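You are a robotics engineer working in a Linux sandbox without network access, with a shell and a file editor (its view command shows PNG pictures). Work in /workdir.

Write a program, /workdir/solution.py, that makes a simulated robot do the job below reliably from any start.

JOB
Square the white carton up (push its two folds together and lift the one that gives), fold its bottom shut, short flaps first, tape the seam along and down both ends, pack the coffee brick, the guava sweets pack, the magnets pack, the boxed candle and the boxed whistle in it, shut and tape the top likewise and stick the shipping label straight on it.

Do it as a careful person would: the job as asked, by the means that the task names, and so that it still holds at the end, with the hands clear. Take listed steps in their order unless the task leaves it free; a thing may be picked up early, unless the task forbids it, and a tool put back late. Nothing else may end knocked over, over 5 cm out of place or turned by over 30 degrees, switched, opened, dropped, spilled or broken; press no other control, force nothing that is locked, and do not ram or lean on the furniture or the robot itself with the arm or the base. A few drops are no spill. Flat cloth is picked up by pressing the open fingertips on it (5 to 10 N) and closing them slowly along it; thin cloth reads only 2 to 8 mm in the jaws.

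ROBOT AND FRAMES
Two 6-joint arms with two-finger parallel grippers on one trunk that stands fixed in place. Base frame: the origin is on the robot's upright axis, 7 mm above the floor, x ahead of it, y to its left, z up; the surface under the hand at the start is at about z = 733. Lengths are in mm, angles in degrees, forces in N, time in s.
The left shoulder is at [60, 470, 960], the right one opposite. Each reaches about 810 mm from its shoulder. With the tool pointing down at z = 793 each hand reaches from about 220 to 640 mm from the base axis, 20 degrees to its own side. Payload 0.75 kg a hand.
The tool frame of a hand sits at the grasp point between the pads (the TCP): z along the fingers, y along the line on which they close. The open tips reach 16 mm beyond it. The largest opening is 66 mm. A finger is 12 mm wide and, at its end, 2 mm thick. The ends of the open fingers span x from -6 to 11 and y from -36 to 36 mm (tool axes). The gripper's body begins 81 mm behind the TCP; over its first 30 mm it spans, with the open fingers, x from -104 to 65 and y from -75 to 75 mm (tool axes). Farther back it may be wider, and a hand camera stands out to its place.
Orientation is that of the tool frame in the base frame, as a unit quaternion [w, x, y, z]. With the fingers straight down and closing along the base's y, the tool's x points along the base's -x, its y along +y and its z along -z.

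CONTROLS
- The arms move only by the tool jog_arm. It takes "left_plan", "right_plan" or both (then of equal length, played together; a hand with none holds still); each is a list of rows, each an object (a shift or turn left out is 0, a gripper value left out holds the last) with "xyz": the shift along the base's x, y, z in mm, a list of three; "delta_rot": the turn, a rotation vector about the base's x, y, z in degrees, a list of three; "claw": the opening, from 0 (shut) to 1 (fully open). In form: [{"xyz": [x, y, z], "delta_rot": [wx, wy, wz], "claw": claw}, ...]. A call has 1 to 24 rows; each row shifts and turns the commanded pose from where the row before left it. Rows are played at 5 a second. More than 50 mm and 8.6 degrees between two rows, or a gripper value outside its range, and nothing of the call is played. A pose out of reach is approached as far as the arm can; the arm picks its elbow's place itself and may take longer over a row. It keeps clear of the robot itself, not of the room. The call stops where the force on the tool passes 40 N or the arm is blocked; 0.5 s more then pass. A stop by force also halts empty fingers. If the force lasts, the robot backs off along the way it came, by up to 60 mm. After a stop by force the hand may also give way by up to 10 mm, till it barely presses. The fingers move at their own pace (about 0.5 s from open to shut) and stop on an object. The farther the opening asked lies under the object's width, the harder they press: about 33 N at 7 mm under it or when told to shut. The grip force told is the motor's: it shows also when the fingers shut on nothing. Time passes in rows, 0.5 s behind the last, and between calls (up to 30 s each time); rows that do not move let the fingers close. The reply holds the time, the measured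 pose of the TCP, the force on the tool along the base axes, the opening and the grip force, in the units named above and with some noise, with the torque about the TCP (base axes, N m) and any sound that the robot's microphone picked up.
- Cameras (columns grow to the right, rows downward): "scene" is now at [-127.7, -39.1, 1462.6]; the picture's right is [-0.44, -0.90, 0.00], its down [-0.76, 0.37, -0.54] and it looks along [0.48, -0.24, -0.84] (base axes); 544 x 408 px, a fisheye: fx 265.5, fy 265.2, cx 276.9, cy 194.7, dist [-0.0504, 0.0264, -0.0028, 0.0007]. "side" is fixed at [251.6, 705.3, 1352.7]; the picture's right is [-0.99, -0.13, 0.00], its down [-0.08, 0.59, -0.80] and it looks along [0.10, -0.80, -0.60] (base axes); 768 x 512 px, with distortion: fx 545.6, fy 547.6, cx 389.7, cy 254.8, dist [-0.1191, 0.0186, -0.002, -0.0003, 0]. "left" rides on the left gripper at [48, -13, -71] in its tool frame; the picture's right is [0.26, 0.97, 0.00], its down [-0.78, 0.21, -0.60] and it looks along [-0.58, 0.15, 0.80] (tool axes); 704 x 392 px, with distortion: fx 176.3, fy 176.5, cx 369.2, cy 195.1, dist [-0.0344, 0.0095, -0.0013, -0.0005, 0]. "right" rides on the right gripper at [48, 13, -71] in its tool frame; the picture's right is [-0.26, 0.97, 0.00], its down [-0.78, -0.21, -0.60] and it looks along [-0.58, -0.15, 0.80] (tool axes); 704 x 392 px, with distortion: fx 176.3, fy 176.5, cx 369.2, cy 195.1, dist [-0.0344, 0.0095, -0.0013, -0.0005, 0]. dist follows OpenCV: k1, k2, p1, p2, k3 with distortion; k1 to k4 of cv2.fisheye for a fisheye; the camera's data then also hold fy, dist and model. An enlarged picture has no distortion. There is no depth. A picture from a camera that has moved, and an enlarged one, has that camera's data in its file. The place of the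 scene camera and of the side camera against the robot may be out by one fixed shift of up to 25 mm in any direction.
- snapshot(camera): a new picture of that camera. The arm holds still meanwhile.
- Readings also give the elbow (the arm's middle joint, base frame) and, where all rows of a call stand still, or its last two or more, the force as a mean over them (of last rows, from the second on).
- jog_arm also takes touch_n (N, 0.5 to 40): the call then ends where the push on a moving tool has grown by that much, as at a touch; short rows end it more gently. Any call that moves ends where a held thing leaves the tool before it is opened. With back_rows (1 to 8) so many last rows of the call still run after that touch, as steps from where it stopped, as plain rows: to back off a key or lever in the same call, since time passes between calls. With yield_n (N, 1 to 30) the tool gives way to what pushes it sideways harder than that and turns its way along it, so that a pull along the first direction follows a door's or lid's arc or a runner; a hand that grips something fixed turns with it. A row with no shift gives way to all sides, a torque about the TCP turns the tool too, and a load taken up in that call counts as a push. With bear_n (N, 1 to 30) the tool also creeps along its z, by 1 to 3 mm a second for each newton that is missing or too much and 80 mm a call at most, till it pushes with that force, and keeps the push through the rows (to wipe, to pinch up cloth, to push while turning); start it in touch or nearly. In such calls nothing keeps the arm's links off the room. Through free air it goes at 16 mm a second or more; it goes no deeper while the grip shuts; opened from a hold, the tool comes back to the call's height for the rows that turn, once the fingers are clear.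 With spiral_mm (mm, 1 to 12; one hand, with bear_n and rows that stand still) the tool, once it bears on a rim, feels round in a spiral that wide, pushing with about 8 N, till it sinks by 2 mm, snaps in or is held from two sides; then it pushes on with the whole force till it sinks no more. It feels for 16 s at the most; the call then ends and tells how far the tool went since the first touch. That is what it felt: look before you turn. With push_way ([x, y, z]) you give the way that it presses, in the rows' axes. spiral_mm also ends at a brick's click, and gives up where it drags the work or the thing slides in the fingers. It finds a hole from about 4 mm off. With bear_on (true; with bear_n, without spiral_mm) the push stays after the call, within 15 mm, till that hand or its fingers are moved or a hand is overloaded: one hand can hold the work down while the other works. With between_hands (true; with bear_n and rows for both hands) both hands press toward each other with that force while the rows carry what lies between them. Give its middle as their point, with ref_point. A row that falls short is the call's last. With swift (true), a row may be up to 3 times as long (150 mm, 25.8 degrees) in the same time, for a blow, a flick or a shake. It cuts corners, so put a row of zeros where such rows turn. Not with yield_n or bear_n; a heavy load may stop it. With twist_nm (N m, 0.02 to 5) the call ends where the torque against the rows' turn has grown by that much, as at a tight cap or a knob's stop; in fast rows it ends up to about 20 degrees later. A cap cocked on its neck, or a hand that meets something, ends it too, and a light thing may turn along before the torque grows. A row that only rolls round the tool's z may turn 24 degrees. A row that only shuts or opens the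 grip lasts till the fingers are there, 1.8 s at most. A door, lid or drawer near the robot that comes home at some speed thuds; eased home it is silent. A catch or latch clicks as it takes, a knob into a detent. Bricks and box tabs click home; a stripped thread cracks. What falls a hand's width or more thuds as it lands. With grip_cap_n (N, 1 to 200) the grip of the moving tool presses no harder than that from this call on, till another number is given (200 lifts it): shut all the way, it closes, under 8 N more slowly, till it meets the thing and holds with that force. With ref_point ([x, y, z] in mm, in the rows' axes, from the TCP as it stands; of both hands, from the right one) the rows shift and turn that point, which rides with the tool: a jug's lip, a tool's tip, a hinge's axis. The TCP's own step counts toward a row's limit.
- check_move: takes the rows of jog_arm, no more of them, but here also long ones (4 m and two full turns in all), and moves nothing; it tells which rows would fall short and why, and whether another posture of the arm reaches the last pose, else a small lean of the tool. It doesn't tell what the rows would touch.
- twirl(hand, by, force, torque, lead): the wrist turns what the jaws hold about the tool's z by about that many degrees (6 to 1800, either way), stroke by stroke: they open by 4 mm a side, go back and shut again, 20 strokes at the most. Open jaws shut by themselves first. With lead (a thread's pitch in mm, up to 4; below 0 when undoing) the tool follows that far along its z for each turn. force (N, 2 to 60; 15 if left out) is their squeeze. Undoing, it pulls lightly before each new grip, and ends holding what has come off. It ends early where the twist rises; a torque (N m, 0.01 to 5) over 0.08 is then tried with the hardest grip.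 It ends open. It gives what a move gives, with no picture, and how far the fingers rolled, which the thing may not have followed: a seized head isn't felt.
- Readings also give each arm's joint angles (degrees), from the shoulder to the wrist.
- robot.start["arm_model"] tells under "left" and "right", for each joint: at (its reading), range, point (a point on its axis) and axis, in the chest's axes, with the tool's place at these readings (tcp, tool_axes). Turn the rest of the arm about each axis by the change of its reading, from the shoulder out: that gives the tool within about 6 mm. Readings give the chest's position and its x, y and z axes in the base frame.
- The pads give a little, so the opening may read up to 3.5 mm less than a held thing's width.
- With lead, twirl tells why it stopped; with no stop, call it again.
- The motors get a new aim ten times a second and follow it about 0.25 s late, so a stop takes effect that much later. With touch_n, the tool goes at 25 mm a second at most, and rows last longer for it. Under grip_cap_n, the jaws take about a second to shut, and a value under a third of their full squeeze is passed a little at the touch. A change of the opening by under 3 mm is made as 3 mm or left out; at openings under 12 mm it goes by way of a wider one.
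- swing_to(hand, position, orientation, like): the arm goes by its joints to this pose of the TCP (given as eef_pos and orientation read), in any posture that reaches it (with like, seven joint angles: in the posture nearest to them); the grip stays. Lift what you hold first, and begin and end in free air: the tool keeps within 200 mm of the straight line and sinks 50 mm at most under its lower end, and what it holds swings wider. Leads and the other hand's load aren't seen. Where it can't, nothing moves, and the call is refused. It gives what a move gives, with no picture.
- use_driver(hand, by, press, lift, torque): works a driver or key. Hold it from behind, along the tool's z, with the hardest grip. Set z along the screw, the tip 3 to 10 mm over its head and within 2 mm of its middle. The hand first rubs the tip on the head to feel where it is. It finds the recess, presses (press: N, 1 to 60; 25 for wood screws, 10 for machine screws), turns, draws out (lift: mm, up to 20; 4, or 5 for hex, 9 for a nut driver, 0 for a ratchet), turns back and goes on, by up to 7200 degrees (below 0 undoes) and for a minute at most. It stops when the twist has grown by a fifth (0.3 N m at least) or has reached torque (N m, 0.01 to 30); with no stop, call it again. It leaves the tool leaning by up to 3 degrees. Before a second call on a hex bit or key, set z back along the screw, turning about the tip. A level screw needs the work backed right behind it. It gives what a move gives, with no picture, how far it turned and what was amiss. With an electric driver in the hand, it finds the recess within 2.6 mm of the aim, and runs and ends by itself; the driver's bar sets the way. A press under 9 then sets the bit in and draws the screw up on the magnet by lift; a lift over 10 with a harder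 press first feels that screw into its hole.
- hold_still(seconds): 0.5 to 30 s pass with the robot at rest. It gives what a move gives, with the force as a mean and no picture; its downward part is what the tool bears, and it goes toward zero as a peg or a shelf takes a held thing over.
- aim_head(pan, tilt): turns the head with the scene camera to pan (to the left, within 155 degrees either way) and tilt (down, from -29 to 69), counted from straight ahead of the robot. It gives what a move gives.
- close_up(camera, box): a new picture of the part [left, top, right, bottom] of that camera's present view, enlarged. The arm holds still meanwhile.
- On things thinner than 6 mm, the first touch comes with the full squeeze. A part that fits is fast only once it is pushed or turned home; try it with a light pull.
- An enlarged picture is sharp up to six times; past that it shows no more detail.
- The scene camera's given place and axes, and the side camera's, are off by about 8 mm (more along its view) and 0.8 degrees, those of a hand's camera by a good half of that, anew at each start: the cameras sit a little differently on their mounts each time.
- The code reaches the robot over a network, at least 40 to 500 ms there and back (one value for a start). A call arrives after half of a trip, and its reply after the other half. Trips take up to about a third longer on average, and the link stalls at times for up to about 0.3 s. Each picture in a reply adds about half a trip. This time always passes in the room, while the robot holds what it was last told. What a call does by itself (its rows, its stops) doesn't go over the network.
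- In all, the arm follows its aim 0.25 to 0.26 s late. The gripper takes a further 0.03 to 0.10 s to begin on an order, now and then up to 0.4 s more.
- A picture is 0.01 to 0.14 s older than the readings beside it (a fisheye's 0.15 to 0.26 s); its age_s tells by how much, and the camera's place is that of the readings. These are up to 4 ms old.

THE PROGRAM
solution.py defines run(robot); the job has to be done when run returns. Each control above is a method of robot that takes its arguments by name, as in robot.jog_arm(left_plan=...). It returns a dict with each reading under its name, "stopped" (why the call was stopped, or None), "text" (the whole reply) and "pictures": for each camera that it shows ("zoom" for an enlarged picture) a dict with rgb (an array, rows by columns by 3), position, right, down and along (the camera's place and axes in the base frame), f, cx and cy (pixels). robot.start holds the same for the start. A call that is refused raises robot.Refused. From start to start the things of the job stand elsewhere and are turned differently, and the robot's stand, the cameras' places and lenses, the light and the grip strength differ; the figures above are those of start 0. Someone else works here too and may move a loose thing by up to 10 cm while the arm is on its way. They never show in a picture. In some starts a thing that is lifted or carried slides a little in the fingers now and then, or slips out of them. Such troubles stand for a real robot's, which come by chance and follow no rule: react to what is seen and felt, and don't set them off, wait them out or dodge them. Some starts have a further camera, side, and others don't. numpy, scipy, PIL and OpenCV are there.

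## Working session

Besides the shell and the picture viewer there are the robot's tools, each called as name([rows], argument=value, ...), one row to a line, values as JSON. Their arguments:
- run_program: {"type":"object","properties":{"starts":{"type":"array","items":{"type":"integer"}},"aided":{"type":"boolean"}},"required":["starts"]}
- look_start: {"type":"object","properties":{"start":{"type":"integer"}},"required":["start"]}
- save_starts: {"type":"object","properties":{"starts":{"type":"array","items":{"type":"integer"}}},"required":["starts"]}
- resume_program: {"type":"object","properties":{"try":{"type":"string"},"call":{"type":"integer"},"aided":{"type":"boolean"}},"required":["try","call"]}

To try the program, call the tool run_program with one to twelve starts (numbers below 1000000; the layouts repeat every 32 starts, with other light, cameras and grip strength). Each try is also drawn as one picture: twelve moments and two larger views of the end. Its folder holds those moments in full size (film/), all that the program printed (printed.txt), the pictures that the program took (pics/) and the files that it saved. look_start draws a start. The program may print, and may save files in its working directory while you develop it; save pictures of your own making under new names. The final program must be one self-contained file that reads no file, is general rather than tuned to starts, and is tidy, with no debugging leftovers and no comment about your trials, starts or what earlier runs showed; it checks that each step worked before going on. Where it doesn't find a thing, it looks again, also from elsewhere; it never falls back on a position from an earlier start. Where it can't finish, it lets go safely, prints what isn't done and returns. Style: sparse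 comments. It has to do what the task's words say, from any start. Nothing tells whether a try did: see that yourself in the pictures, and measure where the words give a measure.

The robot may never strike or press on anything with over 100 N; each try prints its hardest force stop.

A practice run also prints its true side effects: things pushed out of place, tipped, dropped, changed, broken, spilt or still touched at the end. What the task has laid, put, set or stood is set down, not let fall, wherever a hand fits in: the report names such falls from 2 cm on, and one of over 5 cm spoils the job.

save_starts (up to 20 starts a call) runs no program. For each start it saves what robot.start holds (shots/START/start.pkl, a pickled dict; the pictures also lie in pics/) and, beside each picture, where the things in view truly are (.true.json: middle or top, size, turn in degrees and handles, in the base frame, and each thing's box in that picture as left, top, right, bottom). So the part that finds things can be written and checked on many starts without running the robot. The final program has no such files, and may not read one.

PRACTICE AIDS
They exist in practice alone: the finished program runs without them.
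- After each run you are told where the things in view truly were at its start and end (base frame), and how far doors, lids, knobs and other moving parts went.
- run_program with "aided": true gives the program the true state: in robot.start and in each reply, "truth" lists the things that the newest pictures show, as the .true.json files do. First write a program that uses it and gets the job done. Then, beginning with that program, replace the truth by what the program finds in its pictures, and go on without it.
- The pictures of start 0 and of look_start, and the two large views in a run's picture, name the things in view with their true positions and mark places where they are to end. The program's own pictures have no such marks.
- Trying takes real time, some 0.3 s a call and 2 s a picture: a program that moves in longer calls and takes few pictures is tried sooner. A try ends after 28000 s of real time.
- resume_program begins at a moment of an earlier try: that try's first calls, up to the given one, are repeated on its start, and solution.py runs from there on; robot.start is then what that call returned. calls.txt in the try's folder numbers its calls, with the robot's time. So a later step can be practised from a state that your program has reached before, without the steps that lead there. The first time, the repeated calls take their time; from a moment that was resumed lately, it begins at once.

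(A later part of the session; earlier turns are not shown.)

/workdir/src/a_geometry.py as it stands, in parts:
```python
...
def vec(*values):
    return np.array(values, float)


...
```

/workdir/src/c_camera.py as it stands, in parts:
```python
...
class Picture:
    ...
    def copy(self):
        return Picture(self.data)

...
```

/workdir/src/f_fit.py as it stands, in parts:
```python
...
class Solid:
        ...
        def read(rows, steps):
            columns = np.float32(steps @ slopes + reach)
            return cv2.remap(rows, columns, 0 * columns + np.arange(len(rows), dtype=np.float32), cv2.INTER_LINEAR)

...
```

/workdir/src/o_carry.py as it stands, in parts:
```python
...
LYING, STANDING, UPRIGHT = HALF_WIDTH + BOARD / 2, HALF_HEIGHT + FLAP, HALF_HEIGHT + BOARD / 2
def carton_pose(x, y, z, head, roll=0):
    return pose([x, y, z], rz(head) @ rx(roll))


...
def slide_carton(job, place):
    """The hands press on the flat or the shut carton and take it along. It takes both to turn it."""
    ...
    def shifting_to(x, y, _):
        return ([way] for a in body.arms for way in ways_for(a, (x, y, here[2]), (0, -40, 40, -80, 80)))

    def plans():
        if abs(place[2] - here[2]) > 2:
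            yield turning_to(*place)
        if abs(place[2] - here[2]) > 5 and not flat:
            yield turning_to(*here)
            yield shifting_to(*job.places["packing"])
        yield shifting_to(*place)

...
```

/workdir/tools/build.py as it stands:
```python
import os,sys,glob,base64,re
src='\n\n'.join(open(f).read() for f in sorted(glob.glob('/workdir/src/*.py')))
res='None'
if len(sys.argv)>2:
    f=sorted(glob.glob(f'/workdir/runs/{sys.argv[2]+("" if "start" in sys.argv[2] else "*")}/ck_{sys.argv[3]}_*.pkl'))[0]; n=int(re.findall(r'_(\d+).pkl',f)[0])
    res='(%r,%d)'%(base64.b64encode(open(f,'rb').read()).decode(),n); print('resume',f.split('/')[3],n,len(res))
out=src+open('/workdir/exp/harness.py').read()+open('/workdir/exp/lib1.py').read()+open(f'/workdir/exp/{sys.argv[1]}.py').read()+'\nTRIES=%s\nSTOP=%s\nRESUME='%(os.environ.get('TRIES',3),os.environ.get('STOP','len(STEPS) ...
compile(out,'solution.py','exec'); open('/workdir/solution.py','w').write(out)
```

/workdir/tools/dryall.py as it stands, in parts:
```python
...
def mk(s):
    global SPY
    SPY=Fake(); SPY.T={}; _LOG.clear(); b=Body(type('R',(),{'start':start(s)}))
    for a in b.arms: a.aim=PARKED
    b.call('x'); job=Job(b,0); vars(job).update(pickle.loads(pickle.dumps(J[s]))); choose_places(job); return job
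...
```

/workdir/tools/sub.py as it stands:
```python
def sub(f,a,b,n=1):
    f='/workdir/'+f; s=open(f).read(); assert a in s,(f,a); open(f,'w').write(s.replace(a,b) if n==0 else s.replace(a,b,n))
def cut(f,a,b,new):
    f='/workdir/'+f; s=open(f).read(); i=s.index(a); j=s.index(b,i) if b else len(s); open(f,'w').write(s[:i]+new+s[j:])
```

```bash
cd /workdir && ls -t /tmp/*.py | head -4; cat $(ls -t /tmp/*.py | sed -n 2p); cat tools/fake.py tools/dryall.py; sed -n '/^class TJob/,$p' exp/lib1.py | head -60
```

```text
/tmp/e.py
/tmp/a.py
/tmp/b.py
/tmp/t.py
exec(open('/workdir/tools/dryall.py').read().split("if __name__")[0])
for s in (0,1,3):
  for up,lo,z in ((vec(90,47,90,47),np.zeros(4),STANDING),(vec(90,47,90,47),np.full(4,90.),UPRIGHT)):
    out=[]
    for d in ((55,-60,22),(30,-20,25),(80,0,0),(-40,0,0),(0,90,0),(0,-90,0),(0,0,-15),(0,0,14)):
        job=mk(s); job.things={}; W=vec(*job.places['work']); p=W+d; job.carton=carton_pose(*p[:2],job.table+z,p[2]); job.skew=0; job.upper=up.copy(); job.lower=lo
        try: bring(job,slide_carton,W,22); out.append(''.join(str(l.count('(')//2) for l in _LOG if 'plan slide' in l))
        except Failed as e: out.append(str(e)[:12]+'%d'%distance_from(job.carton,W))
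    print(s,ii(W),z,out)
class Fake:
    last={"text":""};n=0;t=0;fresh=set();Refused=KeyError
    def __getattr__(s,k): return lambda **kw:{'stopped':None}
class Any(np.float64):
    def __lt__(s,o): return o>3
    def __gt__(s,o): return True
    __mul__=__rmul__=lambda s,o:3.
    def __sub__(s,o): return s
def _call(self,control,**kw):
    SPY.n+=1
    for a in self.arms:
        a.read_q=a.aim-a.error; a.read_pose=a.forward(a.read_q); a.width=a.opening or Any(10)
    return {'stopped':None,'text':'heard rip snap'}
Body.call=_call
_swing=Body.swing
def _sw(s,a,q):
    if len(a.held): raise Failed('swing while holding')
    _swing(s,a,q)
Body.swing=_sw
def _seek(s,name,span,refine,expected,*a,**k): SPY.n+=1; return list(seated(s.table,s.carton,s.skew,s.upper,s.lower)) if name=='carton' else [s.things[name][1],expected] if a and name in s.things else [expected]
Job.seek=_seek
for _m in list(vars(TJob)):
    if _m.startswith('see_'): delattr(TJob,_m)
for _m in list(globals()):
    if _m.startswith('trace_') or _m in('shot','keep','checkpoint'): globals()[_m]=lambda *a,**k:None
seam_is_taped=lambda job:True
import os; os.environ['OMP_NUM_THREADS']=os.environ['OPENBLAS_NUM_THREADS']='1'
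exec(open('/workdir/tools/load.py').read()); exec(open('/workdir/tools/fake.py').read())
J=pickle.load(open('/workdir/shots/jobs.pkl','rb')); V='-v' in sys.argv
def mk(s):
    global SPY
    SPY=Fake(); SPY.T={}; _LOG.clear(); b=Body(type('R',(),{'start':start(s)}))
    for a in b.arms: a.aim=PARKED
    b.call('x'); job=Job(b,0); vars(job).update(pickle.loads(pickle.dumps(J[s]))); choose_places(job); return job
def one(s):
    job=mk(s); t0=time.time(); out=''
    for name,f in list(zip('survey room square stand fold1 tape1 flip pack fold2 tape2 label tidy'.split(),STEPS.values()))[1:int(os.environ.get('STOP',99))]:
        n=len(_LOG); t1=time.time()
        try: f(job)
        except Exception as e:
            fr=[x for x in traceback.extract_tb(e.__traceback__)[1:] if not isinstance(e,Failed) or x.filename[13:14]>'m']; out+=f' FAIL {name}: {e!r} '+'>'.join(f'{x.name}:{x.lineno}' for x in fr[-3:]); break
        finally:
            low=[float(re.search(r'\) (-?[\d.]+) \(',l)[1]) for l in _LOG[n:] if 'easiest' in l]; k=sum('aside' in l for l in _LOG[n:])
            if low and min(low)<-2: out+=' %s%.0f'%(name,min(low))
            if k: out+=f' {name}+{k}'
            if time.time()-t1>15: out+=' %s %.0fs'%(name,time.time()-t1)
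    return f'{s}: {SPY.n}c'+out+''.join(l[l.index(' ['):] for l in _LOG if 'plan left' in l and '[]' not in l)+V*('\n'+str(job.places)+'\n'+'\n'.join(l for l in _LOG if 'easiest' in l or 'plan' in l))
import re,multiprocessing
if __name__=='__main__':
    with multiprocessing.Pool(2) as P:
        for r in P.imap(one,[int(a) for a in sys.argv[1:] if a!='-v'] or range(32)): print(r,flush=True)
class TJob(Job):
    def look(s,*a,**k):
        p=Job.look(s,*a,**k); q=Picture(dict(p.data,rgb=p.rgb)); q.pose,q.spheres,q.boxes=p.pose,p.spheres,p.boxes; _LOOKS.append((a[0],q)); return p
def _wrap(m):
    def f(s,*a,**k):
        slim(s.body); before=dumps((s,m,a,k)); _LOOKS.clear(); _RATIO.clear(); _OV.clear(); r=None
        try:
            r=getattr(Job,m)(s,*a,**k); return r
        finally:
            try: v=versus(s,m,a,r) if r is not None else ('FAILED',)
            except Exception as e: v=(repr(e),)
            log(m,*_RATIO,*v)
            if _LOOKS: keep(m,before,list(_LOOKS))
            for i,im in enumerate(_OV): cv2.imwrite('o_%04d_%d.jpg'%(SPY.n,i),im)
    setattr(TJob,m,f)
for _m in dir(Job):
    if _m.startswith('see_'): _wrap(_m)
def trace_square(job,F,end,tips):
    L,R=job.body.arms; log('sq',end,angles().split(' B')[0],'tips',*[t[1:] for t in tips],'d %.0f'%norm(tips[0]-tips[1]),'F',ii(L.force),ii(R.force))
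def trace_gun(job,grip):
    R=job.body.right; K=inv(job.lid); G=R.pose@inv(grip)
    log('aim',ii(apply(K@R.target@inv(grip),ROLLER)),'read',ii(apply(K@G,ROLLER)),'true' if 'red tape gun' in SPY.fresh else '?',ii(apply(K@tgun(G),ROLLER)),'F',ii(K[:3,:3]@R.force),R.width,ii(offset(job.carton,kframe())[[0,1,5]]))
def trace_thing(job,n,place,arm):
    t=SPY.T[n]; log(n,'' if n in SPY.fresh else '?','in K',ii(apply(inv(job.carton),t['centre'])),'want',ii(apply(inv(job.carton),place[:3,3])),'yaw',wrap(t['yaw']-heading(job.carton[:3,0]),180),'tilt',t['tilt'],'e',ii(err(arm)),arm.width,'carton',ii(offset(job.carton,kframe())[[0,1,5]]))
def trace_flaps(job,t):
    L,R=job.body.arms; log(t,angles().split(' at')[0],ii(offset(job.carton,kframe())[[0,1,2,5]]),'e',ii(err(L)[:3]),ii(err(R)[:3]),'F',ii(L.force),ii(R.force),L.width,R.width)
def trace_label(job,t):
    b=job.body; L,R=b.arms; l=SPY.T['shipping label']; K=inv(job.lid); log(t,'' if 'shipping label' in SPY.fresh else '?',apply(K,l['centre']),'yaw %.0f'%wrap(l['yaw']+90-heading(job.lid[:3,0]),180),'tilt',l['tilt'],vec(*l['foot_top_z'])-job.lid[2,3],'tips',ii(apply(K@L.pose,[3,0,16])),ii(apply(K@R.pose,[3,0,16])),'F',ii(L.force),ii(R.force),R.width,{k:v for k,v in l.items() if k not in('name','centre','size','yaw','tilt','foot_top_z')})
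def trace_tape(job,pictures,cover):
    log('tape',*map(ii,100*np.array(cover))); keep('tape',job.lid,[(dict(p.data,rgb=p.rgb),p.pose) for p in pictures])
    s=np.arange(-200,200,.5); u=np.arange(-50,50,.5)[:,None]; e=np.maximum(np.abs(s)-124,0)
    P=apply(job.lid,np.stack([-np.clip(s,-124,124)+0*u,u+0*s,-e+0*u],-1)); im=np.where((s<-124)[:,None],pictures[1].sample(P),np.where((s>124)[:,None],pictures[2].sample(P),pictures[0].sample(P)))[...,::-1].copy()
    im[100,::6]=255,255,0; im[::6,[72,112,152,648,688,728]]=255,255,0; cv2.imwrite('v_%04d_tape.jpg'%SPY.n,im)
```

```bash
cd /workdir && sed -i "s/str(l.count('(')\/\/2)/str(l.count('left')+l.count('right'))/" /tmp/a.py && cp /tmp/a.py tools/slidetest.py && time python3 /tmp/a.py
```

```text
0 (365 -140 108) 137.0 ['121', '121', '1', '1', '1', '1', '121', '121']
0 (365 -140 108) 52.5 ['12', '12', '1', '1', '1', '1', '2', '2']
1 (345 -170 104) 137.0 ['the carton d87', 'the carton d100', '1', '1', '1', '1', '121', 'the carton d55']
1 (345 -170 104) 52.5 ['121', 'the carton d100', '1', '1', '1', '1', '12', '12']
3 (315 -140 108) 137.0 ['the carton d87', 'the carton d99', '1', '1', '1', '1', '121', '121']
3 (315 -140 108) 52.5 ['12', '12', '1', '1', '1', '1', '2', '2']
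real	0m22.512s
user	0m21.104s
sys	0m0.212s
```

```bash
cd /workdir && cat > /tmp/b.py <<'EOF'
exec(open('/workdir/tools/dryall.py').read().split("if __name__")[0])
for s in (1,3):
 for up,lo,z in ((vec(90,47,90,47),np.zeros(4),STANDING),(vec(90,47,90,47),np.full(4,90.),UPRIGHT)):
  for x in (320,360):
    out=[]
    for y in (-100,-70,-40,-10,20):
        job=mk(s); job.things={}; job.carton=carton_pose(x,y,job.table+z,132); job.skew=0; job.upper=up.copy(); job.lower=lo
        try: slide_carton(job,vec(x,y,106)); out.append([l[14:] for l in _LOG if 'plan slide' in l][0].count('(')//3)
        except Failed as e: out.append(str(e)[:12])
    print(s,job.places['packing'],job.table,z,x,out)
EOF
python3 /tmp/b.py
```

```text
1 (375, 39.0, 97) 743.0 137.0 320 [4, 4, 4, 4, 4]
1 (375, 39.0, 97) 743.0 137.0 360 [4, 4, 4, 1, 1]
1 (375, 39.0, 97) 743.0 52.5 320 [4, 4, 4, 4, 4]
1 (375, 39.0, 97) 743.0 52.5 360 [4, 4, 4, 4, 4]
3 (335, 15.0, 97) 750.0 137.0 320 [4, 4, 4, 4, 4]
3 (335, 15.0, 97) 750.0 137.0 360 [4, 4, 4, 1, 1]
3 (335, 15.0, 97) 750.0 52.5 320 [4, 4, 4, 4, 4]
3 (335, 15.0, 97) 750.0 52.5 360 [4, 4, 4, 4, 4]
```

```bash
cd /workdir && python3 - <<'EOF'
exec(open('/workdir/tools/sub.py').read())
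sub('src/o_carry.py','''yield shifting_to(*job.places["packing"])''','''yield shifting_to(job.places["work"][0] - 10, -70, 0)''')
EOF
time python3 /tmp/a.py
```

```text
0 (365 -140 108) 137.0 ['121', '121', '1', '1', '1', '1', '121', '121']
0 (365 -140 108) 52.5 ['12', '12', '1', '1', '1', '1', '2', '2']
1 (345 -170 104) 137.0 ['121', '121', '1', '1', '1', '1', '121', '121']
1 (345 -170 104) 52.5 ['121', '121', '1', '1', '1', '1', '12', '121']
3 (315 -140 108) 137.0 ['121', '121', '1', '1', '1', '1', '121', '121']
3 (315 -140 108) 52.5 ['12', '12', '1', '1', '1', '1', '2', '2']
real	0m21.570s
user	0m20.434s
sys	0m0.115s
```

```bash
cd /workdir && TRIES=5 python3 tools/build.py full && python3 tools/dryall.py 12 13
```

```text
12: 499c room+5 stand-5 pack+1
13: 454c room+2 pack+1
```

run_program(starts=[76,77,78,79,80,81,82,83,84,85,86,88], aided=true)

```text
start 76: the program ran to its end; ended at 771 s after 560 calls; force stops 0; side effects: none; picture: runs/093_start76/film.png
truly, at the start (base frame, mm): white carton middle [340.0, -211.0, 750.0], turned -110.0 degrees; coffee brick middle [266.0, 66.0, 766.0], turned -103.0 degrees; white carton inside top [298.0, -196.0, 836.0], turned -110.0 degrees; guava sweets pack middle [370.0, 64.0, 763.0], turned 152.0 degrees; magnets pack middle [504.0, 181.0, 760.0], turned -166.0 degrees; boxed candle middle [518.0, 39.0, 767.0], turned 136.0 degrees; boxed whistle middle [536.0, -272.0, 765.0], turned -9.0 degrees; shipping label middle [441.0, -425.0, 823.0], turned -114.0 degrees; label feeder middle [465.0, -435.0, 785.0], turned -114.0 degrees; white carton back top flap middle [371.0, -403.0, 760.0], turned to 0.0 degrees (shut 90.0, open 0.0); white carton front top flap middle [429.0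, -243.0, 750.0], turned to 0.0 degrees (shut 90.0, open 0.0); white carton back wall middle [282.0, -371.0, 760.0], turned to 178.0 degrees (shut 90.0, open 0.0); white carton left top flap middle [437.0, -209.0, 757.0], turned to 0.0 degrees (shut 90.0, open 0.0); white carton left bottom flap middle [268.0, -147.0, 757.0], turned to 0.0 degrees (shut 90.0, open 0.0); white carton left wall middle [352.0, -178.0, 757.0], turned to 2.0 degrees (shut 90.0, open 0.0); white carton front bottom flap middle [252.0, -179.0, 750.0], turned to 0.0 degrees (shut 90.0, open 0.0)
truly, at the end (base frame, mm): white carton middle [434.0, 140.0, 884.0], turned -110.0 degrees; coffee brick middle [343.0, 328.0, 766.0], turned 149.0 degrees; white carton inside top [516.0, 110.0, 929.0], turned -110.0 degrees; guava sweets pack middle [569.0, 270.0, 763.0], turned -18.0 degrees; magnets pack middle [661.0, 119.0, 760.0], turned -63.0 degrees; boxed candle middle [462.0, 318.0, 767.0], turned 165.0 degrees; boxed whistle middle [536.0, -272.0, 765.0], turned -9.0 degrees; shipping label middle [440.0, -426.0, 823.0], turned -113.0 degrees; red tape gun middle [301.0, -621.0, 777.0], turned 11.0 degrees; label feeder middle [464.0, -436.0, 785.0], turned -113.0 degrees; white carton front bottom flap middle [465.0, 129.0, 963.0], turned to 49.8 degrees (shut 90.0, open 0.0); white carton left bottom flap middle [540.0, 182.0, 932.0], turned to 88.8 degrees (shut 90.0, open 0.0); white carton left wall middle [557.0, 222.0, 884.0], turned to 87.7 degrees (shut 90.0, open 0.0)
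truly, parts that move: white carton back top flap turns from 90 (shut) to 0 (open) degrees: 0 at the start, 0 to 1.8 on the way, 1 at the end; white carton front top flap turns from 90 (shut) to 0 (open) degrees: 0 at the start, -1.3 to 0.8 on the way, 0.1 at the end; white carton back wall turns from 90 (shut) to 0 (open) degrees: 178 at the start, 81.9 to 178 on the way, 92.3 at the end; white carton left top flap turns from 90 (shut) to 0 (open) degrees: 0 at the start, -0.1 to 1 on the way, 1 at the end; white carton left bottom flap turns from 90 (shut) to 0 (open) degrees: 0 at the start, 0 to 92.6 on the way, 88.8 at the end; white carton left wall turns from 90 (shut) to 0 (open) degrees: 2 at the start, 2 to 98.1 on the way, 87.7 at the end; white carton front bottom flap turns from 90 (shut) to 0 (open) degrees: 0 at the start, -2.3 to 90.2 on the way, 49.8 at the end; white carton back bottom flap turns from 90 (shut) to 0 (open) degrees: 0 at the start, -1.4 to 90.3 on the way, 50.3 at the end
Failed('no hand reaches to slide the carton')

start 77: the program ran to its end; ended at 1854 s after 835 calls; force stops 0; side effects: none; picture: runs/093_start77/film.png
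truly, at the start (base frame, mm): white carton middle [338.0, 54.0, 737.0], turned -94.0 degrees; coffee brick middle [377.0, 244.0, 753.0], turned -154.0 degrees; white carton inside top [294.0, 57.0, 824.0], turned -94.0 degrees; guava sweets pack middle [368.0, 372.0, 750.0], turned -53.0 degrees; magnets pack middle [590.0, 253.0, 747.0], turned -165.0 degrees; boxed candle middle [551.0, 155.0, 754.0], turned 152.0 degrees; boxed whistle middle [566.0, 63.0, 752.0], turned -109.0 degrees; shipping label middle [537.0, -185.0, 810.0], turned -94.0 degrees; white carton back wall middle [327.0, -115.0, 747.0], turned to 178.0 degrees (shut 90.0, open 0.0); white carton back top flap middle [420.0, -122.0, 747.0], turned to 0.0 degrees (shut 90.0, open 0.0); white carton front top flap middle [432.0, 48.0, 737.0], turned to 0.0 degrees (shut 90.0, open 0.0); white carton left wall middle [341.0, 89.0, 744.0], turned to 2.0 degrees (shut 90.0, open 0.0); white carton back bottom flap middle [233.0, -109.0, 747.0], turned to 0.0 degrees (shut 90.0, open 0.0); white carton right top flap middle [414.0, -157.0, 740.0], turned to -0.0 degrees (shut 90.0, open 0.0); white carton left top flap middle [431.0, 83.0, 744.0], turned to 0.0 degrees (shut 90.0, open 0.0); white carton front bottom flap middle [245.0, 61.0, 737.0], turned to 0.0 degrees (shut 90.0, open 0.0)
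truly, at the end (base frame, mm): white carton middle [409.0, 72.0, 787.0], turned -73.0 degrees; coffee brick middle [350.0, 110.0, 760.0], turned 107.0 degrees; white carton inside top [326.0, 47.0, 743.0], turned -73.0 degrees; guava sweets pack middle [381.0, 4.0, 757.0], turned -73.0 degrees; magnets pack middle [351.0, 110.0, 790.0], turned -73.0 degrees; boxed candle middle [281.0, 88.0, 761.0], turned -75.0 degrees; boxed whistle middle [308.0, -3.0, 759.0], turned -67.0 degrees; shipping label middle [290.0, 32.0, 840.0], turned 17.0 degrees; red tape gun middle [350.0, -379.0, 764.0], turned 7.0 degrees
truly, parts that move: white carton back wall turns from 90 (shut) to 0 (open) degrees: 178 at the start, 83.3 to 178 on the way, 92.2 at the end; white carton back top flap turns from 90 (shut) to 0 (open) degrees: 0 at the start, -0.5 to 90.3 on the way, 90.2 at the end; white carton front top flap turns from 90 (shut) to 0 (open) degrees: 0 at the start, -0.3 to 90.3 on the way, 90.2 at the end; white carton left wall turns from 90 (shut) to 0 (open) degrees: 2 at the start, 2 to 96.7 on the way, 87.8 at the end; white carton back bottom flap turns from 90 (shut) to 0 (open) degrees: 0 at the start, -1.1 to 90.3 on the way, 90 at the end; white carton right top flap turns from 90 (shut) to 0 (open) degrees: -0 at the start, -5.3 to 121.3 on the way, 89.9 at the end; white carton left top flap turns from 90 (shut) to 0 (open) degrees: 0 at the start, 0 to 92.8 on the way, 89.9 at the end; white carton front bottom flap turns from 90 (shut) to 0 (open) degrees: 0 at the start, -1.7 to 90.3 on the way, 90 at the end

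start 78: the program ran to its end; ended at 693 s after 479 calls; force stops 0; side effects: none; picture: runs/093_start78/film.png
truly, at the start (base frame, mm): white carton middle [317.0, -137.0, 746.0], turned -71.0 degrees; coffee brick middle [250.0, 60.0, 763.0], turned -52.0 degrees; white carton inside top [275.0, -151.0, 833.0], turned -71.0 degrees; guava sweets pack middle [604.0, 65.0, 760.0], turned -77.0 degrees; magnets pack middle [464.0, 68.0, 757.0], turned -2.0 degrees; boxed candle middle [573.0, -189.0, 764.0], turned 23.0 degrees; boxed whistle middle [510.0, -21.0, 762.0], turned -99.0 degrees; shipping label middle [701.0, -309.0, 820.0], turned -99.0 degrees; white carton back wall middle [371.0, -298.0, 756.0], turned to 178.0 degrees (shut 90.0, open 0.0); white carton back top flap middle [460.0, -268.0, 756.0], turned to 0.0 degrees (shut 90.0, open 0.0); white carton back bottom flap middle [282.0, -328.0, 756.0], turned to 0.0 degrees (shut 90.0, open 0.0); white carton left top flap middle [391.0, -75.0, 753.0], turned to 0.0 degrees (shut 90.0, open 0.0); white carton left wall middle [306.0, -104.0, 753.0], turned to 2.0 degrees (shut 90.0, open 0.0); white carton front top flap middle [406.0, -107.0, 746.0], turned to 0.0 degrees (shut 90.0, open 0.0); white carton front bottom flap middle [228.0, -167.0, 746.0], turned to 0.0 degrees (shut 90.0, open 0.0); white carton left bottom flap middle [220.0, -132.0, 753.0], turned to 0.0 degrees (shut 90.0, open 0.0)
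truly, at the end (base frame, mm): white carton middle [366.0, -97.0, 881.0], turned -71.0 degrees; coffee brick middle [252.0, 293.0, 763.0], turned -45.0 degrees; white carton inside top [448.0, -68.0, 926.0], turned -71.0 degrees; guava sweets pack middle [647.0, 79.0, 760.0], turned -92.0 degrees; magnets pack middle [443.0, 353.0, 757.0], turned -15.0 degrees; boxed candle middle [573.0, -189.0, 764.0], turned 23.0 degrees; boxed whistle middle [343.0, 336.0, 762.0], turned -30.0 degrees; shipping label middle [701.0, -309.0, 820.0], turned -99.0 degrees; red tape gun middle [522.0, -584.0, 774.0], turned 20.0 degrees; white carton right wall middle [489.0, -186.0, 881.0], turned to 87.7 degrees (shut 90.0, open 0.0); white carton right bottom flap middle [476.0, -146.0, 934.0], turned to 81.8 degrees (shut 90.0, open 0.0); white carton front bottom flap middle [387.0, -89.0, 969.0], turned to 31.3 degrees (shut 90.0, open 0.0)
truly, parts that move: white carton back wall turns from 90 (shut) to 0 (open) degrees: 178 at the start, 86.2 to 178 on the way, 92.3 at the end; white carton back top flap turns from 90 (shut) to 0 (open) degrees: 0 at the start, 0 to 1.4 on the way, 1.2 at the end; white carton back bottom flap turns from 90 (shut) to 0 (open) degrees: 0 at the start, -1.1 to 0.2 on the way, -1.1 at the end; white carton left top flap turns from 90 (shut) to 0 (open) degrees: 0 at the start, -0.2 to 0 on the way, -0.2 at the end; white carton left wall turns from 90 (shut) to 0 (open) degrees: 2 at the start, 2 to 93.9 on the way, 87.7 at the end; white carton front top flap turns from 90 (shut) to 0 (open) degrees: 0 at the start, -1.6 to 10.1 on the way, 0.1 at the end; white carton front bottom flap turns from 90 (shut) to 0 (open) degrees: 0 at the start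, -2.9 to 67.4 on the way, 31.3 at the end; white carton left bottom flap turns from 90 (shut) to 0 (open) degrees: 0 at the start, 0 to 93.7 on the way, 88.5 at the end
Failed('the left hand missed its flap')

start 79: the program ran to its end; ended at 934 s after 446 calls; force stops 0; side effects: none; picture: runs/093_start79/film.png
truly, at the start (base frame, mm): white carton middle [365.0, -4.0, 742.0], turned -88.0 degrees; coffee brick middle [278.0, 235.0, 758.0], turned -88.0 degrees; white carton inside top [320.0, -6.0, 828.0], turned -88.0 degrees; guava sweets pack middle [497.0, 278.0, 755.0], turned -152.0 degrees; magnets pack middle [368.0, 197.0, 752.0], turned 140.0 degrees; boxed candle middle [555.0, 166.0, 759.0], turned -136.0 degrees; boxed whistle middle [571.0, -3.0, 757.0], turned 55.0 degrees; shipping label middle [630.0, -228.0, 815.0], turned -113.0 degrees; white carton left wall middle [363.0, 31.0, 749.0], turned to 2.0 degrees (shut 90.0, open 0.0); white carton left top flap middle [453.0, 35.0, 749.0], turned to 0.0 degrees (shut 90.0, open 0.0); white carton left bottom flap middle [273.0, 27.0, 749.0], turned to 0.0 degrees (shut 90.0, open 0.0); white carton back bottom flap middle [278.0, -178.0, 752.0], turned to 0.0 degrees (shut 90.0, open 0.0); white carton front bottom flap middle [271.0, -8.0, 742.0], turned to 0.0 degrees (shut 90.0, open 0.0); white carton front top flap middle [458.0, 0.0, 742.0], turned to 0.0 degrees (shut 90.0, open 0.0); white carton back wall middle [372.0, -174.0, 752.0], turned to 178.0 degrees (shut 90.0, open 0.0); white carton right bottom flap middle [284.0, -213.0, 745.0], turned to -0.0 degrees (shut 90.0, open 0.0)
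truly, at the end (base frame, mm): white carton middle [300.0, 15.0, 742.0], turned -84.0 degrees; coffee brick middle [278.0, 235.0, 758.0], turned -88.0 degrees; white carton inside top [255.0, 10.0, 828.0], turned -84.0 degrees; guava sweets pack middle [497.0, 278.0, 755.0], turned -152.0 degrees; magnets pack middle [397.0, 369.0, 752.0], turned 165.0 degrees; boxed candle middle [555.0, 166.0, 759.0], turned -136.0 degrees; boxed whistle middle [322.0, 414.0, 757.0], turned 165.0 degrees; shipping label middle [630.0, -228.0, 815.0], turned -113.0 degrees; red tape gun middle [516.0, -462.0, 769.0], turned 18.0 degrees
truly, parts that move: white carton left wall turns from 90 (shut) to 0 (open) degrees: 2 at the start, 2 to 94.9 on the way, 87.7 at the end; white carton left top flap turns from 90 (shut) to 0 (open) degrees: 0 at the start, 0 to 5.5 on the way, 1.2 at the end; white carton left bottom flap turns from 90 (shut) to 0 (open) degrees: 0 at the start, 0 to 94.3 on the way, 89.8 at the end; white carton back bottom flap turns from 90 (shut) to 0 (open) degrees: 0 at the start, 0 to 90.3 on the way, 90.1 at the end; white carton front bottom flap turns from 90 (shut) to 0 (open) degrees: 0 at the start, -2.7 to 90.3 on the way, 90.1 at the end; white carton front top flap turns from 90 (shut) to 0 (open) degrees: 0 at the start, 0 to 0.9 on the way, 0.4 at the end; white carton back wall turns from 90 (shut) to 0 (open) degrees: 178 at the start, 85.1 to 178 on the way, 92.3 at the end; white carton right bottom flap turns from 90 (shut) to 0 (open) degrees: -0 at the start, -0 to 125.1 on the way, 89.8 at the end
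Failed('the carton did not turn with the hands')

start 80: the program ran to its end; ended at 1667 s after 742 calls; force stops 0; side effects: none; picture: runs/093_start80/film.png
truly, at the start (base frame, mm): white carton middle [341.0, -99.0, 734.0], turned -87.0 degrees; coffee brick middle [310.0, 150.0, 750.0], turned -72.0 degrees; white carton inside top [296.0, -101.0, 821.0], turned -87.0 degrees; guava sweets pack middle [436.0, 184.0, 747.0], turned 82.0 degrees; magnets pack middle [523.0, 99.0, 744.0], turned 13.0 degrees; boxed candle middle [581.0, 212.0, 751.0], turned 126.0 degrees; boxed whistle middle [611.0, -53.0, 749.0], turned -38.0 degrees; shipping label middle [570.0, -402.0, 808.0], turned -97.0 degrees; white carton back wall middle [349.0, -269.0, 744.0], turned to 178.0 degrees (shut 90.0, open 0.0); white carton back top flap middle [442.0, -264.0, 744.0], turned to 0.0 degrees (shut 90.0, open 0.0); white carton front top flap middle [435.0, -95.0, 734.0], turned to 0.0 degrees (shut 90.0, open 0.0); white carton left wall middle [339.0, -64.0, 741.0], turned to 2.0 degrees (shut 90.0, open 0.0); white carton right wall middle [350.0, -304.0, 737.0], turned to 2.0 degrees (shut 90.0, open 0.0); white carton left top flap middle [429.0, -60.0, 741.0], turned to 0.0 degrees (shut 90.0, open 0.0); white carton right top flap middle [440.0, -300.0, 737.0], turned to -0.0 degrees (shut 90.0, open 0.0); white carton back bottom flap middle [255.0, -273.0, 744.0], turned to 0.0 degrees (shut 90.0, open 0.0)
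truly, at the end (base frame, mm): white carton middle [434.0, -54.0, 785.0], turned -77.0 degrees; coffee brick middle [373.0, -11.0, 758.0], turned -77.0 degrees; white carton inside top [349.0, -73.0, 740.0], turned -77.0 degrees; guava sweets pack middle [397.0, -117.0, 755.0], turned 102.0 degrees; magnets pack middle [377.0, -13.0, 788.0], turned -78.0 degrees; boxed candle middle [304.0, -27.0, 759.0], turned -79.0 degrees; boxed whistle middle [324.0, -115.0, 756.0], turned -73.0 degrees; shipping label middle [320.0, -89.0, 837.0], turned 14.0 degrees; red tape gun middle [460.0, -566.0, 761.0], turned 4.0 degrees; white carton right top flap middle [366.0, -153.0, 832.0], turned to 89.9 degrees (shut 90.0, open 0.0); white carton right wall middle [377.0, -195.0, 785.0], turned to 87.9 degrees (shut 90.0, open 0.0)
truly, parts that move: white carton back wall turns from 90 (shut) to 0 (open) degrees: 178 at the start, 86 to 178 on the way, 92.1 at the end; white carton back top flap turns from 90 (shut) to 0 (open) degrees: 0 at the start, -0.9 to 90.3 on the way, 90.2 at the end; white carton front top flap turns from 90 (shut) to 0 (open) degrees: 0 at the start, -0.2 to 90.3 on the way, 90.2 at the end; white carton left wall turns from 90 (shut) to 0 (open) degrees: 2 at the start, 2 to 94 on the way, 87.9 at the end; white carton right wall turns from 90 (shut) to 0 (open) degrees: 2 at the start, 2 to 94 on the way, 87.9 at the end; white carton left top flap turns from 90 (shut) to 0 (open) degrees: 0 at the start, 0 to 94.5 on the way, 89.9 at the end; white carton right top flap turns from 90 (shut) to 0 (open) degrees: -0 at the start, -7 to 122.7 on the way, 89.9 at the end; white carton back bottom flap turns from 90 (shut) to 0 (open) degrees: 0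 at the start, -1.3 to 90.3 on the way, 90 at the end

start 81: the program ran to its end; ended at 1409 s after 657 calls; force stops 0; side effects: none; picture: runs/093_start81/film.png
truly, at the start (base frame, mm): white carton middle [360.0, 6.0, 741.0], turned -86.0 degrees; coffee brick middle [354.0, 302.0, 757.0], turned -94.0 degrees; white carton inside top [315.0, 3.0, 828.0], turned -86.0 degrees; guava sweets pack middle [429.0, 219.0, 754.0], turned -113.0 degrees; magnets pack middle [564.0, 157.0, 751.0], turned 87.0 degrees; boxed candle middle [565.0, 302.0, 758.0], turned -95.0 degrees; boxed whistle middle [592.0, 28.0, 756.0], turned 121.0 degrees; shipping label middle [558.0, -275.0, 815.0], turned -82.0 degrees; white carton back wall middle [370.0, -164.0, 751.0], turned to 178.0 degrees (shut 90.0, open 0.0); white carton back bottom flap middle [277.0, -170.0, 751.0], turned to 0.0 degrees (shut 90.0, open 0.0); white carton left wall middle [358.0, 41.0, 748.0], turned to 2.0 degrees (shut 90.0, open 0.0); white carton front bottom flap middle [266.0, 0.0, 741.0], turned to 0.0 degrees (shut 90.0, open 0.0); white carton left bottom flap middle [268.0, 35.0, 748.0], turned to 0.0 degrees (shut 90.0, open 0.0); white carton back top flap middle [464.0, -158.0, 751.0], turned to 0.0 degrees (shut 90.0, open 0.0); white carton front top flap middle [453.0, 11.0, 741.0], turned to 0.0 degrees (shut 90.0, open 0.0); white carton left top flap middle [447.0, 46.0, 748.0], turned to 0.0 degrees (shut 90.0, open 0.0)
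truly, at the end (base frame, mm): white carton middle [431.0, -50.0, 792.0], turned -70.0 degrees; coffee brick middle [365.0, -16.0, 764.0], turned 111.0 degrees; white carton inside top [349.0, -79.0, 747.0], turned -70.0 degrees; guava sweets pack middle [401.0, -118.0, 761.0], turned -71.0 degrees; magnets pack middle [366.0, -19.0, 794.0], turned -69.0 degrees; boxed candle middle [300.0, -39.0, 765.0], turned 109.0 degrees; boxed whistle middle [332.0, -132.0, 763.0], turned 118.0 degrees; shipping label middle [313.0, -95.0, 844.0], turned 20.0 degrees; red tape gun middle [375.0, -466.0, 768.0], turned 6.0 degrees; white carton right top flap middle [375.0, -157.0, 839.0], turned to 90.0 degrees (shut 90.0, open 0.0); white carton right wall middle [391.0, -197.0, 792.0], turned to 87.7 degrees (shut 90.0, open 0.0)
truly, parts that move: white carton back wall turns from 90 (shut) to 0 (open) degrees: 178 at the start, 82.7 to 178 on the way, 92.3 at the end; white carton back bottom flap turns from 90 (shut) to 0 (open) degrees: 0 at the start, -1 to 90.2 on the way, 90 at the end; white carton left wall turns from 90 (shut) to 0 (open) degrees: 2 at the start, 2 to 97.3 on the way, 87.7 at the end; white carton front bottom flap turns from 90 (shut) to 0 (open) degrees: 0 at the start, -2 to 90.2 on the way, 90 at the end; white carton left bottom flap turns from 90 (shut) to 0 (open) degrees: 0 at the start, 0 to 93.3 on the way, 89.7 at the end; white carton back top flap turns from 90 (shut) to 0 (open) degrees: 0 at the start, 0 to 90.3 on the way, 90.2 at the end; white carton front top flap turns from 90 (shut) to 0 (open) degrees: 0 at the start, -1.3 to 90.3 on the way, 90.2 at the end; white carton left top flap turns from 90 (shut) to 0 (open) degrees: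 0 at the start, 0 to 96.2 on the way, 90 at the end

start 82: the program ran to its end; ended at 1848 s after 929 calls; force stops 0; side effects: none; picture: runs/093_start82/film.png
truly, at the start (base frame, mm): white carton middle [383.0, 28.0, 742.0], turned -105.0 degrees; coffee brick middle [281.0, 229.0, 758.0], turned -75.0 degrees; white carton inside top [339.0, 40.0, 828.0], turned -105.0 degrees; guava sweets pack middle [390.0, 253.0, 755.0], turned -36.0 degrees; magnets pack middle [561.0, 367.0, 752.0], turned -166.0 degrees; boxed candle middle [491.0, 234.0, 759.0], turned 93.0 degrees; boxed whistle middle [606.0, 98.0, 757.0], turned -35.0 degrees; shipping label middle [595.0, -158.0, 815.0], turned -94.0 degrees; white carton back wall middle [339.0, -136.0, 752.0], turned to 178.0 degrees (shut 90.0, open 0.0); white carton back bottom flap middle [248.0, -112.0, 752.0], turned to 0.0 degrees (shut 90.0, open 0.0); white carton left wall middle [392.0, 62.0, 749.0], turned to 2.0 degrees (shut 90.0, open 0.0); white carton right wall middle [330.0, -170.0, 745.0], turned to 2.0 degrees (shut 90.0, open 0.0); white carton back top flap middle [429.0, -160.0, 752.0], turned to 0.0 degrees (shut 90.0, open 0.0); white carton front bottom flap middle [292.0, 52.0, 742.0], turned to 0.0 degrees (shut 90.0, open 0.0); white carton left bottom flap middle [305.0, 85.0, 749.0], turned to 0.0 degrees (shut 90.0, open 0.0); white carton front top flap middle [473.0, 4.0, 742.0], turned to 0.0 degrees (shut 90.0, open 0.0)
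truly, at the end (base frame, mm): white carton middle [429.0, 33.0, 792.0], turned -73.0 degrees; coffee brick middle [365.0, 73.0, 765.0], turned 108.0 degrees; white carton inside top [346.0, 8.0, 748.0], turned -73.0 degrees; guava sweets pack middle [399.0, -33.0, 762.0], turned 108.0 degrees; magnets pack middle [363.0, 72.0, 795.0], turned -72.0 degrees; boxed candle middle [297.0, 48.0, 766.0], turned -73.0 degrees; boxed whistle middle [324.0, -43.0, 764.0], turned -64.0 degrees; shipping label middle [317.0, -10.0, 845.0], turned 18.0 degrees; red tape gun middle [494.0, -437.0, 769.0], turned -4.0 degrees
truly, parts that move: white carton back wall turns from 90 (shut) to 0 (open) degrees: 178 at the start, 84.4 to 178 on the way, 92.3 at the end; white carton back bottom flap turns from 90 (shut) to 0 (open) degrees: 0 at the start, -1.1 to 90.3 on the way, 90 at the end; white carton left wall turns from 90 (shut) to 0 (open) degrees: 2 at the start, 2 to 95.6 on the way, 87.8 at the end; white carton right wall turns from 90 (shut) to 0 (open) degrees: 2 at the start, 2 to 95.6 on the way, 87.7 at the end; white carton back top flap turns from 90 (shut) to 0 (open) degrees: 0 at the start, -3.5 to 90.3 on the way, 90.2 at the end; white carton front bottom flap turns from 90 (shut) to 0 (open) degrees: 0 at the start, -2.7 to 90.3 on the way, 90 at the end; white carton left bottom flap turns from 90 (shut) to 0 (open) degrees: 0 at the start, 0 to 94.7 on the way, 89.7 at the end; white carton front top flap turns from 90 (shut) to 0 (open) degrees: 0 at the start, -1.5 to 90.3 on the way, 90.2 at the end

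start 83: the program ran to its end; ended at 1233 s after 573 calls; force stops 0; side effects: none; picture: runs/093_start83/film.png
truly, at the start (base frame, mm): white carton middle [434.0, 76.0, 750.0], turned -78.0 degrees; coffee brick middle [260.0, 247.0, 766.0], turned -95.0 degrees; white carton inside top [390.0, 67.0, 837.0], turned -78.0 degrees; guava sweets pack middle [376.0, 397.0, 763.0], turned 126.0 degrees; magnets pack middle [559.0, 414.0, 760.0], turned 133.0 degrees; boxed candle middle [474.0, 308.0, 767.0], turned 11.0 degrees; boxed whistle middle [365.0, 279.0, 765.0], turned -151.0 degrees; shipping label middle [674.0, -162.0, 823.0], turned -71.0 degrees; white carton back bottom flap middle [378.0, -110.0, 760.0], turned to 0.0 degrees (shut 90.0, open 0.0); white carton front bottom flap middle [342.0, 56.0, 750.0], turned to 0.0 degrees (shut 90.0, open 0.0); white carton left bottom flap middle [338.0, 91.0, 757.0], turned to 0.0 degrees (shut 90.0, open 0.0); white carton back wall middle [470.0, -90.0, 760.0], turned to 178.0 degrees (shut 90.0, open 0.0); white carton left wall middle [426.0, 110.0, 757.0], turned to 2.0 degrees (shut 90.0, open 0.0); white carton back top flap middle [561.0, -70.0, 760.0], turned to 0.0 degrees (shut 90.0, open 0.0); white carton front top flap middle [525.0, 96.0, 750.0], turned to 0.0 degrees (shut 90.0, open 0.0); white carton left top flap middle [514.0, 129.0, 757.0], turned to 0.0 degrees (shut 90.0, open 0.0)
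truly, at the end (base frame, mm): white carton middle [430.0, 33.0, 800.0], turned -76.0 degrees; coffee brick middle [374.0, 78.0, 773.0], turned 106.0 degrees; white carton inside top [346.0, 12.0, 756.0], turned -76.0 degrees; guava sweets pack middle [398.0, -36.0, 770.0], turned -77.0 degrees; magnets pack middle [375.0, 73.0, 803.0], turned 102.0 degrees; boxed candle middle [301.0, 57.0, 774.0], turned -76.0 degrees; boxed whistle middle [324.0, -36.0, 772.0], turned -69.0 degrees; shipping label middle [311.0, -1.0, 853.0], turned 14.0 degrees; red tape gun middle [440.0, -346.0, 777.0], turned 20.0 degrees
truly, parts that move: white carton back bottom flap turns from 90 (shut) to 0 (open) degrees: 0 at the start, -0.8 to 90.3 on the way, 90 at the end; white carton front bottom flap turns from 90 (shut) to 0 (open) degrees: 0 at the start, -2.5 to 90.3 on the way, 90 at the end; white carton left bottom flap turns from 90 (shut) to 0 (open) degrees: 0 at the start, 0 to 95.2 on the way, 89.7 at the end; white carton back wall turns from 90 (shut) to 0 (open) degrees: 178 at the start, 83.1 to 178 on the way, 91.8 at the end; white carton left wall turns from 90 (shut) to 0 (open) degrees: 2 at the start, 2 to 97 on the way, 88.2 at the end; white carton back top flap turns from 90 (shut) to 0 (open) degrees: 0 at the start, -0.6 to 90.3 on the way, 90.2 at the end; white carton front top flap turns from 90 (shut) to 0 (open) degrees: 0 at the start, -1.7 to 90.3 on the way, 90.2 at the end; white carton left top flap turns from 90 (shut) to 0 (open) degrees: 0 at the start, 0 to 90.6 on the way, 89.9 at the end

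start 84: the program ran to its end; ended at 549 s after 327 calls; force stops 0; side effects: none; picture: runs/093_start84/film.png
truly, at the start (base frame, mm): white carton middle [378.0, 31.0, 741.0], turned -87.0 degrees; coffee brick middle [221.0, 313.0, 757.0], turned -93.0 degrees; white carton inside top [333.0, 28.0, 828.0], turned -87.0 degrees; guava sweets pack middle [391.0, 402.0, 754.0], turned 105.0 degrees; magnets pack middle [347.0, 297.0, 751.0], turned -7.0 degrees; boxed candle middle [566.0, 318.0, 758.0], turned -45.0 degrees; boxed whistle middle [580.0, 218.0, 756.0], turned -71.0 degrees; shipping label middle [600.0, -158.0, 814.0], turned -68.0 degrees; white carton back bottom flap middle [293.0, -144.0, 751.0], turned to 0.0 degrees (shut 90.0, open 0.0); white carton front bottom flap middle [284.0, 26.0, 741.0], turned to 0.0 degrees (shut 90.0, open 0.0); white carton left bottom flap middle [286.0, 61.0, 748.0], turned to 0.0 degrees (shut 90.0, open 0.0); white carton back wall middle [387.0, -139.0, 751.0], turned to 178.0 degrees (shut 90.0, open 0.0); white carton left wall middle [376.0, 66.0, 748.0], turned to 2.0 degrees (shut 90.0, open 0.0); white carton back top flap middle [481.0, -134.0, 751.0], turned to 0.0 degrees (shut 90.0, open 0.0); white carton front top flap middle [472.0, 36.0, 741.0], turned to 0.0 degrees (shut 90.0, open 0.0); white carton left top flap middle [466.0, 71.0, 748.0], turned to 0.0 degrees (shut 90.0, open 0.0)
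truly, at the end (base frame, mm): white carton middle [362.0, -10.0, 863.0], turned -101.0 degrees; coffee brick middle [221.0, 313.0, 757.0], turned -93.0 degrees; white carton inside top [406.0, -19.0, 776.0], turned -101.0 degrees; guava sweets pack middle [391.0, 402.0, 754.0], turned 105.0 degrees; magnets pack middle [347.0, 297.0, 751.0], turned -7.0 degrees; boxed candle middle [566.0, 318.0, 758.0], turned -45.0 degrees; boxed whistle middle [580.0, 218.0, 756.0], turned -71.0 degrees; shipping label middle [600.0, -158.0, 814.0], turned -68.0 degrees; red tape gun middle [495.0, -353.0, 768.0], turned -6.0 degrees; white carton right wall middle [328.0, -190.0, 803.0], turned to 43.8 degrees (shut 90.0, open 0.0); white carton right bottom flap middle [416.0, -207.0, 803.0], turned to 0.0 degrees (shut 90.0, open 0.0); white carton right top flap middle [240.0, -172.0, 803.0], turned to 1.3 degrees (shut 90.0, open 0.0)
truly, parts that move: white carton back bottom flap turns from 90 (shut) to 0 (open) degrees: 0 at the start, 0 to 0 on the way, 0 at the end; white carton front bottom flap turns from 90 (shut) to 0 (open) degrees: 0 at the start, -17.4 to 0.2 on the way, -11.2 at the end; white carton left bottom flap turns from 90 (shut) to 0 (open) degrees: 0 at the start, 0 to 88.8 on the way, 16.9 at the end; white carton back wall turns from 90 (shut) to 0 (open) degrees: 178 at the start, 82.3 to 178 on the way, 136.2 at the end; white carton left wall turns from 90 (shut) to 0 (open) degrees: 2 at the start, 2 to 97.7 on the way, 43.8 at the end; white carton back top flap turns from 90 (shut) to 0 (open) degrees: 0 at the start, 0 to 1.1 on the way, 1.1 at the end; white carton front top flap turns from 90 (shut) to 0 (open) degrees: 0 at the start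, 0 to 1 on the way, 1 at the end; white carton left top flap turns from 90 (shut) to 0 (open) degrees: 0 at the start, 0 to 0.5 on the way, 0.4 at the end
Failed('the carton does not come to its place')

start 85: the program ran to its end; ended at 1392 s after 666 calls; force stops 0; side effects: none; picture: runs/093_start85/film.png
truly, at the start (base frame, mm): white carton middle [391.0, 68.0, 732.0], turned -98.0 degrees; coffee brick middle [323.0, 245.0, 748.0], turned 175.0 degrees; white carton inside top [347.0, 75.0, 819.0], turned -98.0 degrees; guava sweets pack middle [274.0, 395.0, 745.0], turned -53.0 degrees; magnets pack middle [401.0, 388.0, 742.0], turned 34.0 degrees; boxed candle middle [526.0, 245.0, 749.0], turned 12.0 degrees; boxed whistle middle [583.0, 33.0, 747.0], turned -5.0 degrees; shipping label middle [589.0, -177.0, 806.0], turned -127.0 degrees; red tape gun middle [417.0, -395.0, 759.0], turned 2.0 degrees; white carton left wall middle [396.0, 103.0, 739.0], turned to 2.0 degrees (shut 90.0, open 0.0); white carton left bottom flap middle [307.0, 116.0, 739.0], turned to 0.0 degrees (shut 90.0, open 0.0); white carton left top flap middle [485.0, 89.0, 739.0], turned to 0.0 degrees (shut 90.0, open 0.0); white carton front bottom flap middle [298.0, 82.0, 732.0], turned to 0.0 degrees (shut 90.0, open 0.0); white carton front top flap middle [484.0, 54.0, 732.0], turned to 0.0 degrees (shut 90.0, open 0.0)
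truly, at the end (base frame, mm): white carton middle [385.0, 18.0, 783.0], turned -83.0 degrees; coffee brick middle [323.0, 245.0, 748.0], turned 175.0 degrees; white carton inside top [299.0, 8.0, 738.0], turned -83.0 degrees; guava sweets pack middle [274.0, 395.0, 745.0], turned -53.0 degrees; magnets pack middle [458.0, 352.0, 742.0], turned 31.0 degrees; boxed candle middle [526.0, 245.0, 749.0], turned 12.0 degrees; boxed whistle middle [583.0, 33.0, 747.0], turned -5.0 degrees; shipping label middle [589.0, -177.0, 806.0], turned -127.0 degrees; red tape gun middle [412.0, -397.0, 759.0], turned 3.0 degrees; white carton left top flap middle [285.0, 125.0, 873.0], turned to 1.3 degrees (shut 90.0, open 0.0); white carton right top flap middle [313.0, -115.0, 873.0], turned to 1.3 degrees (shut 90.0, open 0.0)
truly, parts that move: white carton left wall turns from 90 (shut) to 0 (open) degrees: 2 at the start, 2 to 95.2 on the way, 87.8 at the end; white carton left bottom flap turns from 90 (shut) to 0 (open) degrees: 0 at the start, 0 to 93.5 on the way, 89.8 at the end; white carton left top flap turns from 90 (shut) to 0 (open) degrees: 0 at the start, 0 to 5.5 on the way, 1.3 at the end; white carton front bottom flap turns from 90 (shut) to 0 (open) degrees: 0 at the start, -2.9 to 90.3 on the way, 90.1 at the end; white carton front top flap turns from 90 (shut) to 0 (open) degrees: 0 at the start, 0 to 1.3 on the way, 1.1 at the end; white carton right top flap turns from 90 (shut) to 0 (open) degrees: -0 at the start, -0 to 7.2 on the way, 1.3 at the end; white carton right wall turns from 90 (shut) to 0 (open) degrees: 2 at the start, 2 to 95.2 on the way, 87.8 at the end; white carton back top flap turns from 90 (shut) to 0 (open) degrees: 0 at the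 start, -0.4 to 1.5 on the way, -0.1 at the end
Failed('the carton did not turn with the hands')

start 86: the program ran to its end; ended at 1741 s after 790 calls; force stops 0; side effects: none; picture: runs/093_start86/film.png
truly, at the start (base frame, mm): white carton middle [428.0, -30.0, 735.0], turned -93.0 degrees; coffee brick middle [273.0, 204.0, 752.0], turned -102.0 degrees; white carton inside top [383.0, -27.0, 822.0], turned -93.0 degrees; guava sweets pack middle [392.0, 288.0, 749.0], turned 140.0 degrees; magnets pack middle [436.0, 171.0, 746.0], turned 114.0 degrees; boxed candle middle [539.0, 291.0, 753.0], turned -97.0 degrees; boxed whistle middle [613.0, 75.0, 751.0], turned -148.0 degrees; shipping label middle [666.0, -241.0, 809.0], turned -82.0 degrees; white carton left wall middle [430.0, 6.0, 742.0], turned to 2.0 degrees (shut 90.0, open 0.0); white carton left bottom flap middle [340.0, 10.0, 742.0], turned to 0.0 degrees (shut 90.0, open 0.0); white carton left top flap middle [519.0, 1.0, 742.0], turned to 0.0 degrees (shut 90.0, open 0.0); white carton back bottom flap middle [326.0, -195.0, 745.0], turned to 0.0 degrees (shut 90.0, open 0.0); white carton front bottom flap middle [334.0, -25.0, 735.0], turned to 0.0 degrees (shut 90.0, open 0.0); white carton right bottom flap middle [328.0, -230.0, 738.0], turned to -0.0 degrees (shut 90.0, open 0.0); white carton front top flap middle [522.0, -34.0, 735.0], turned to 0.0 degrees (shut 90.0, open 0.0); white carton back wall middle [420.0, -199.0, 745.0], turned to 178.0 degrees (shut 90.0, open 0.0)
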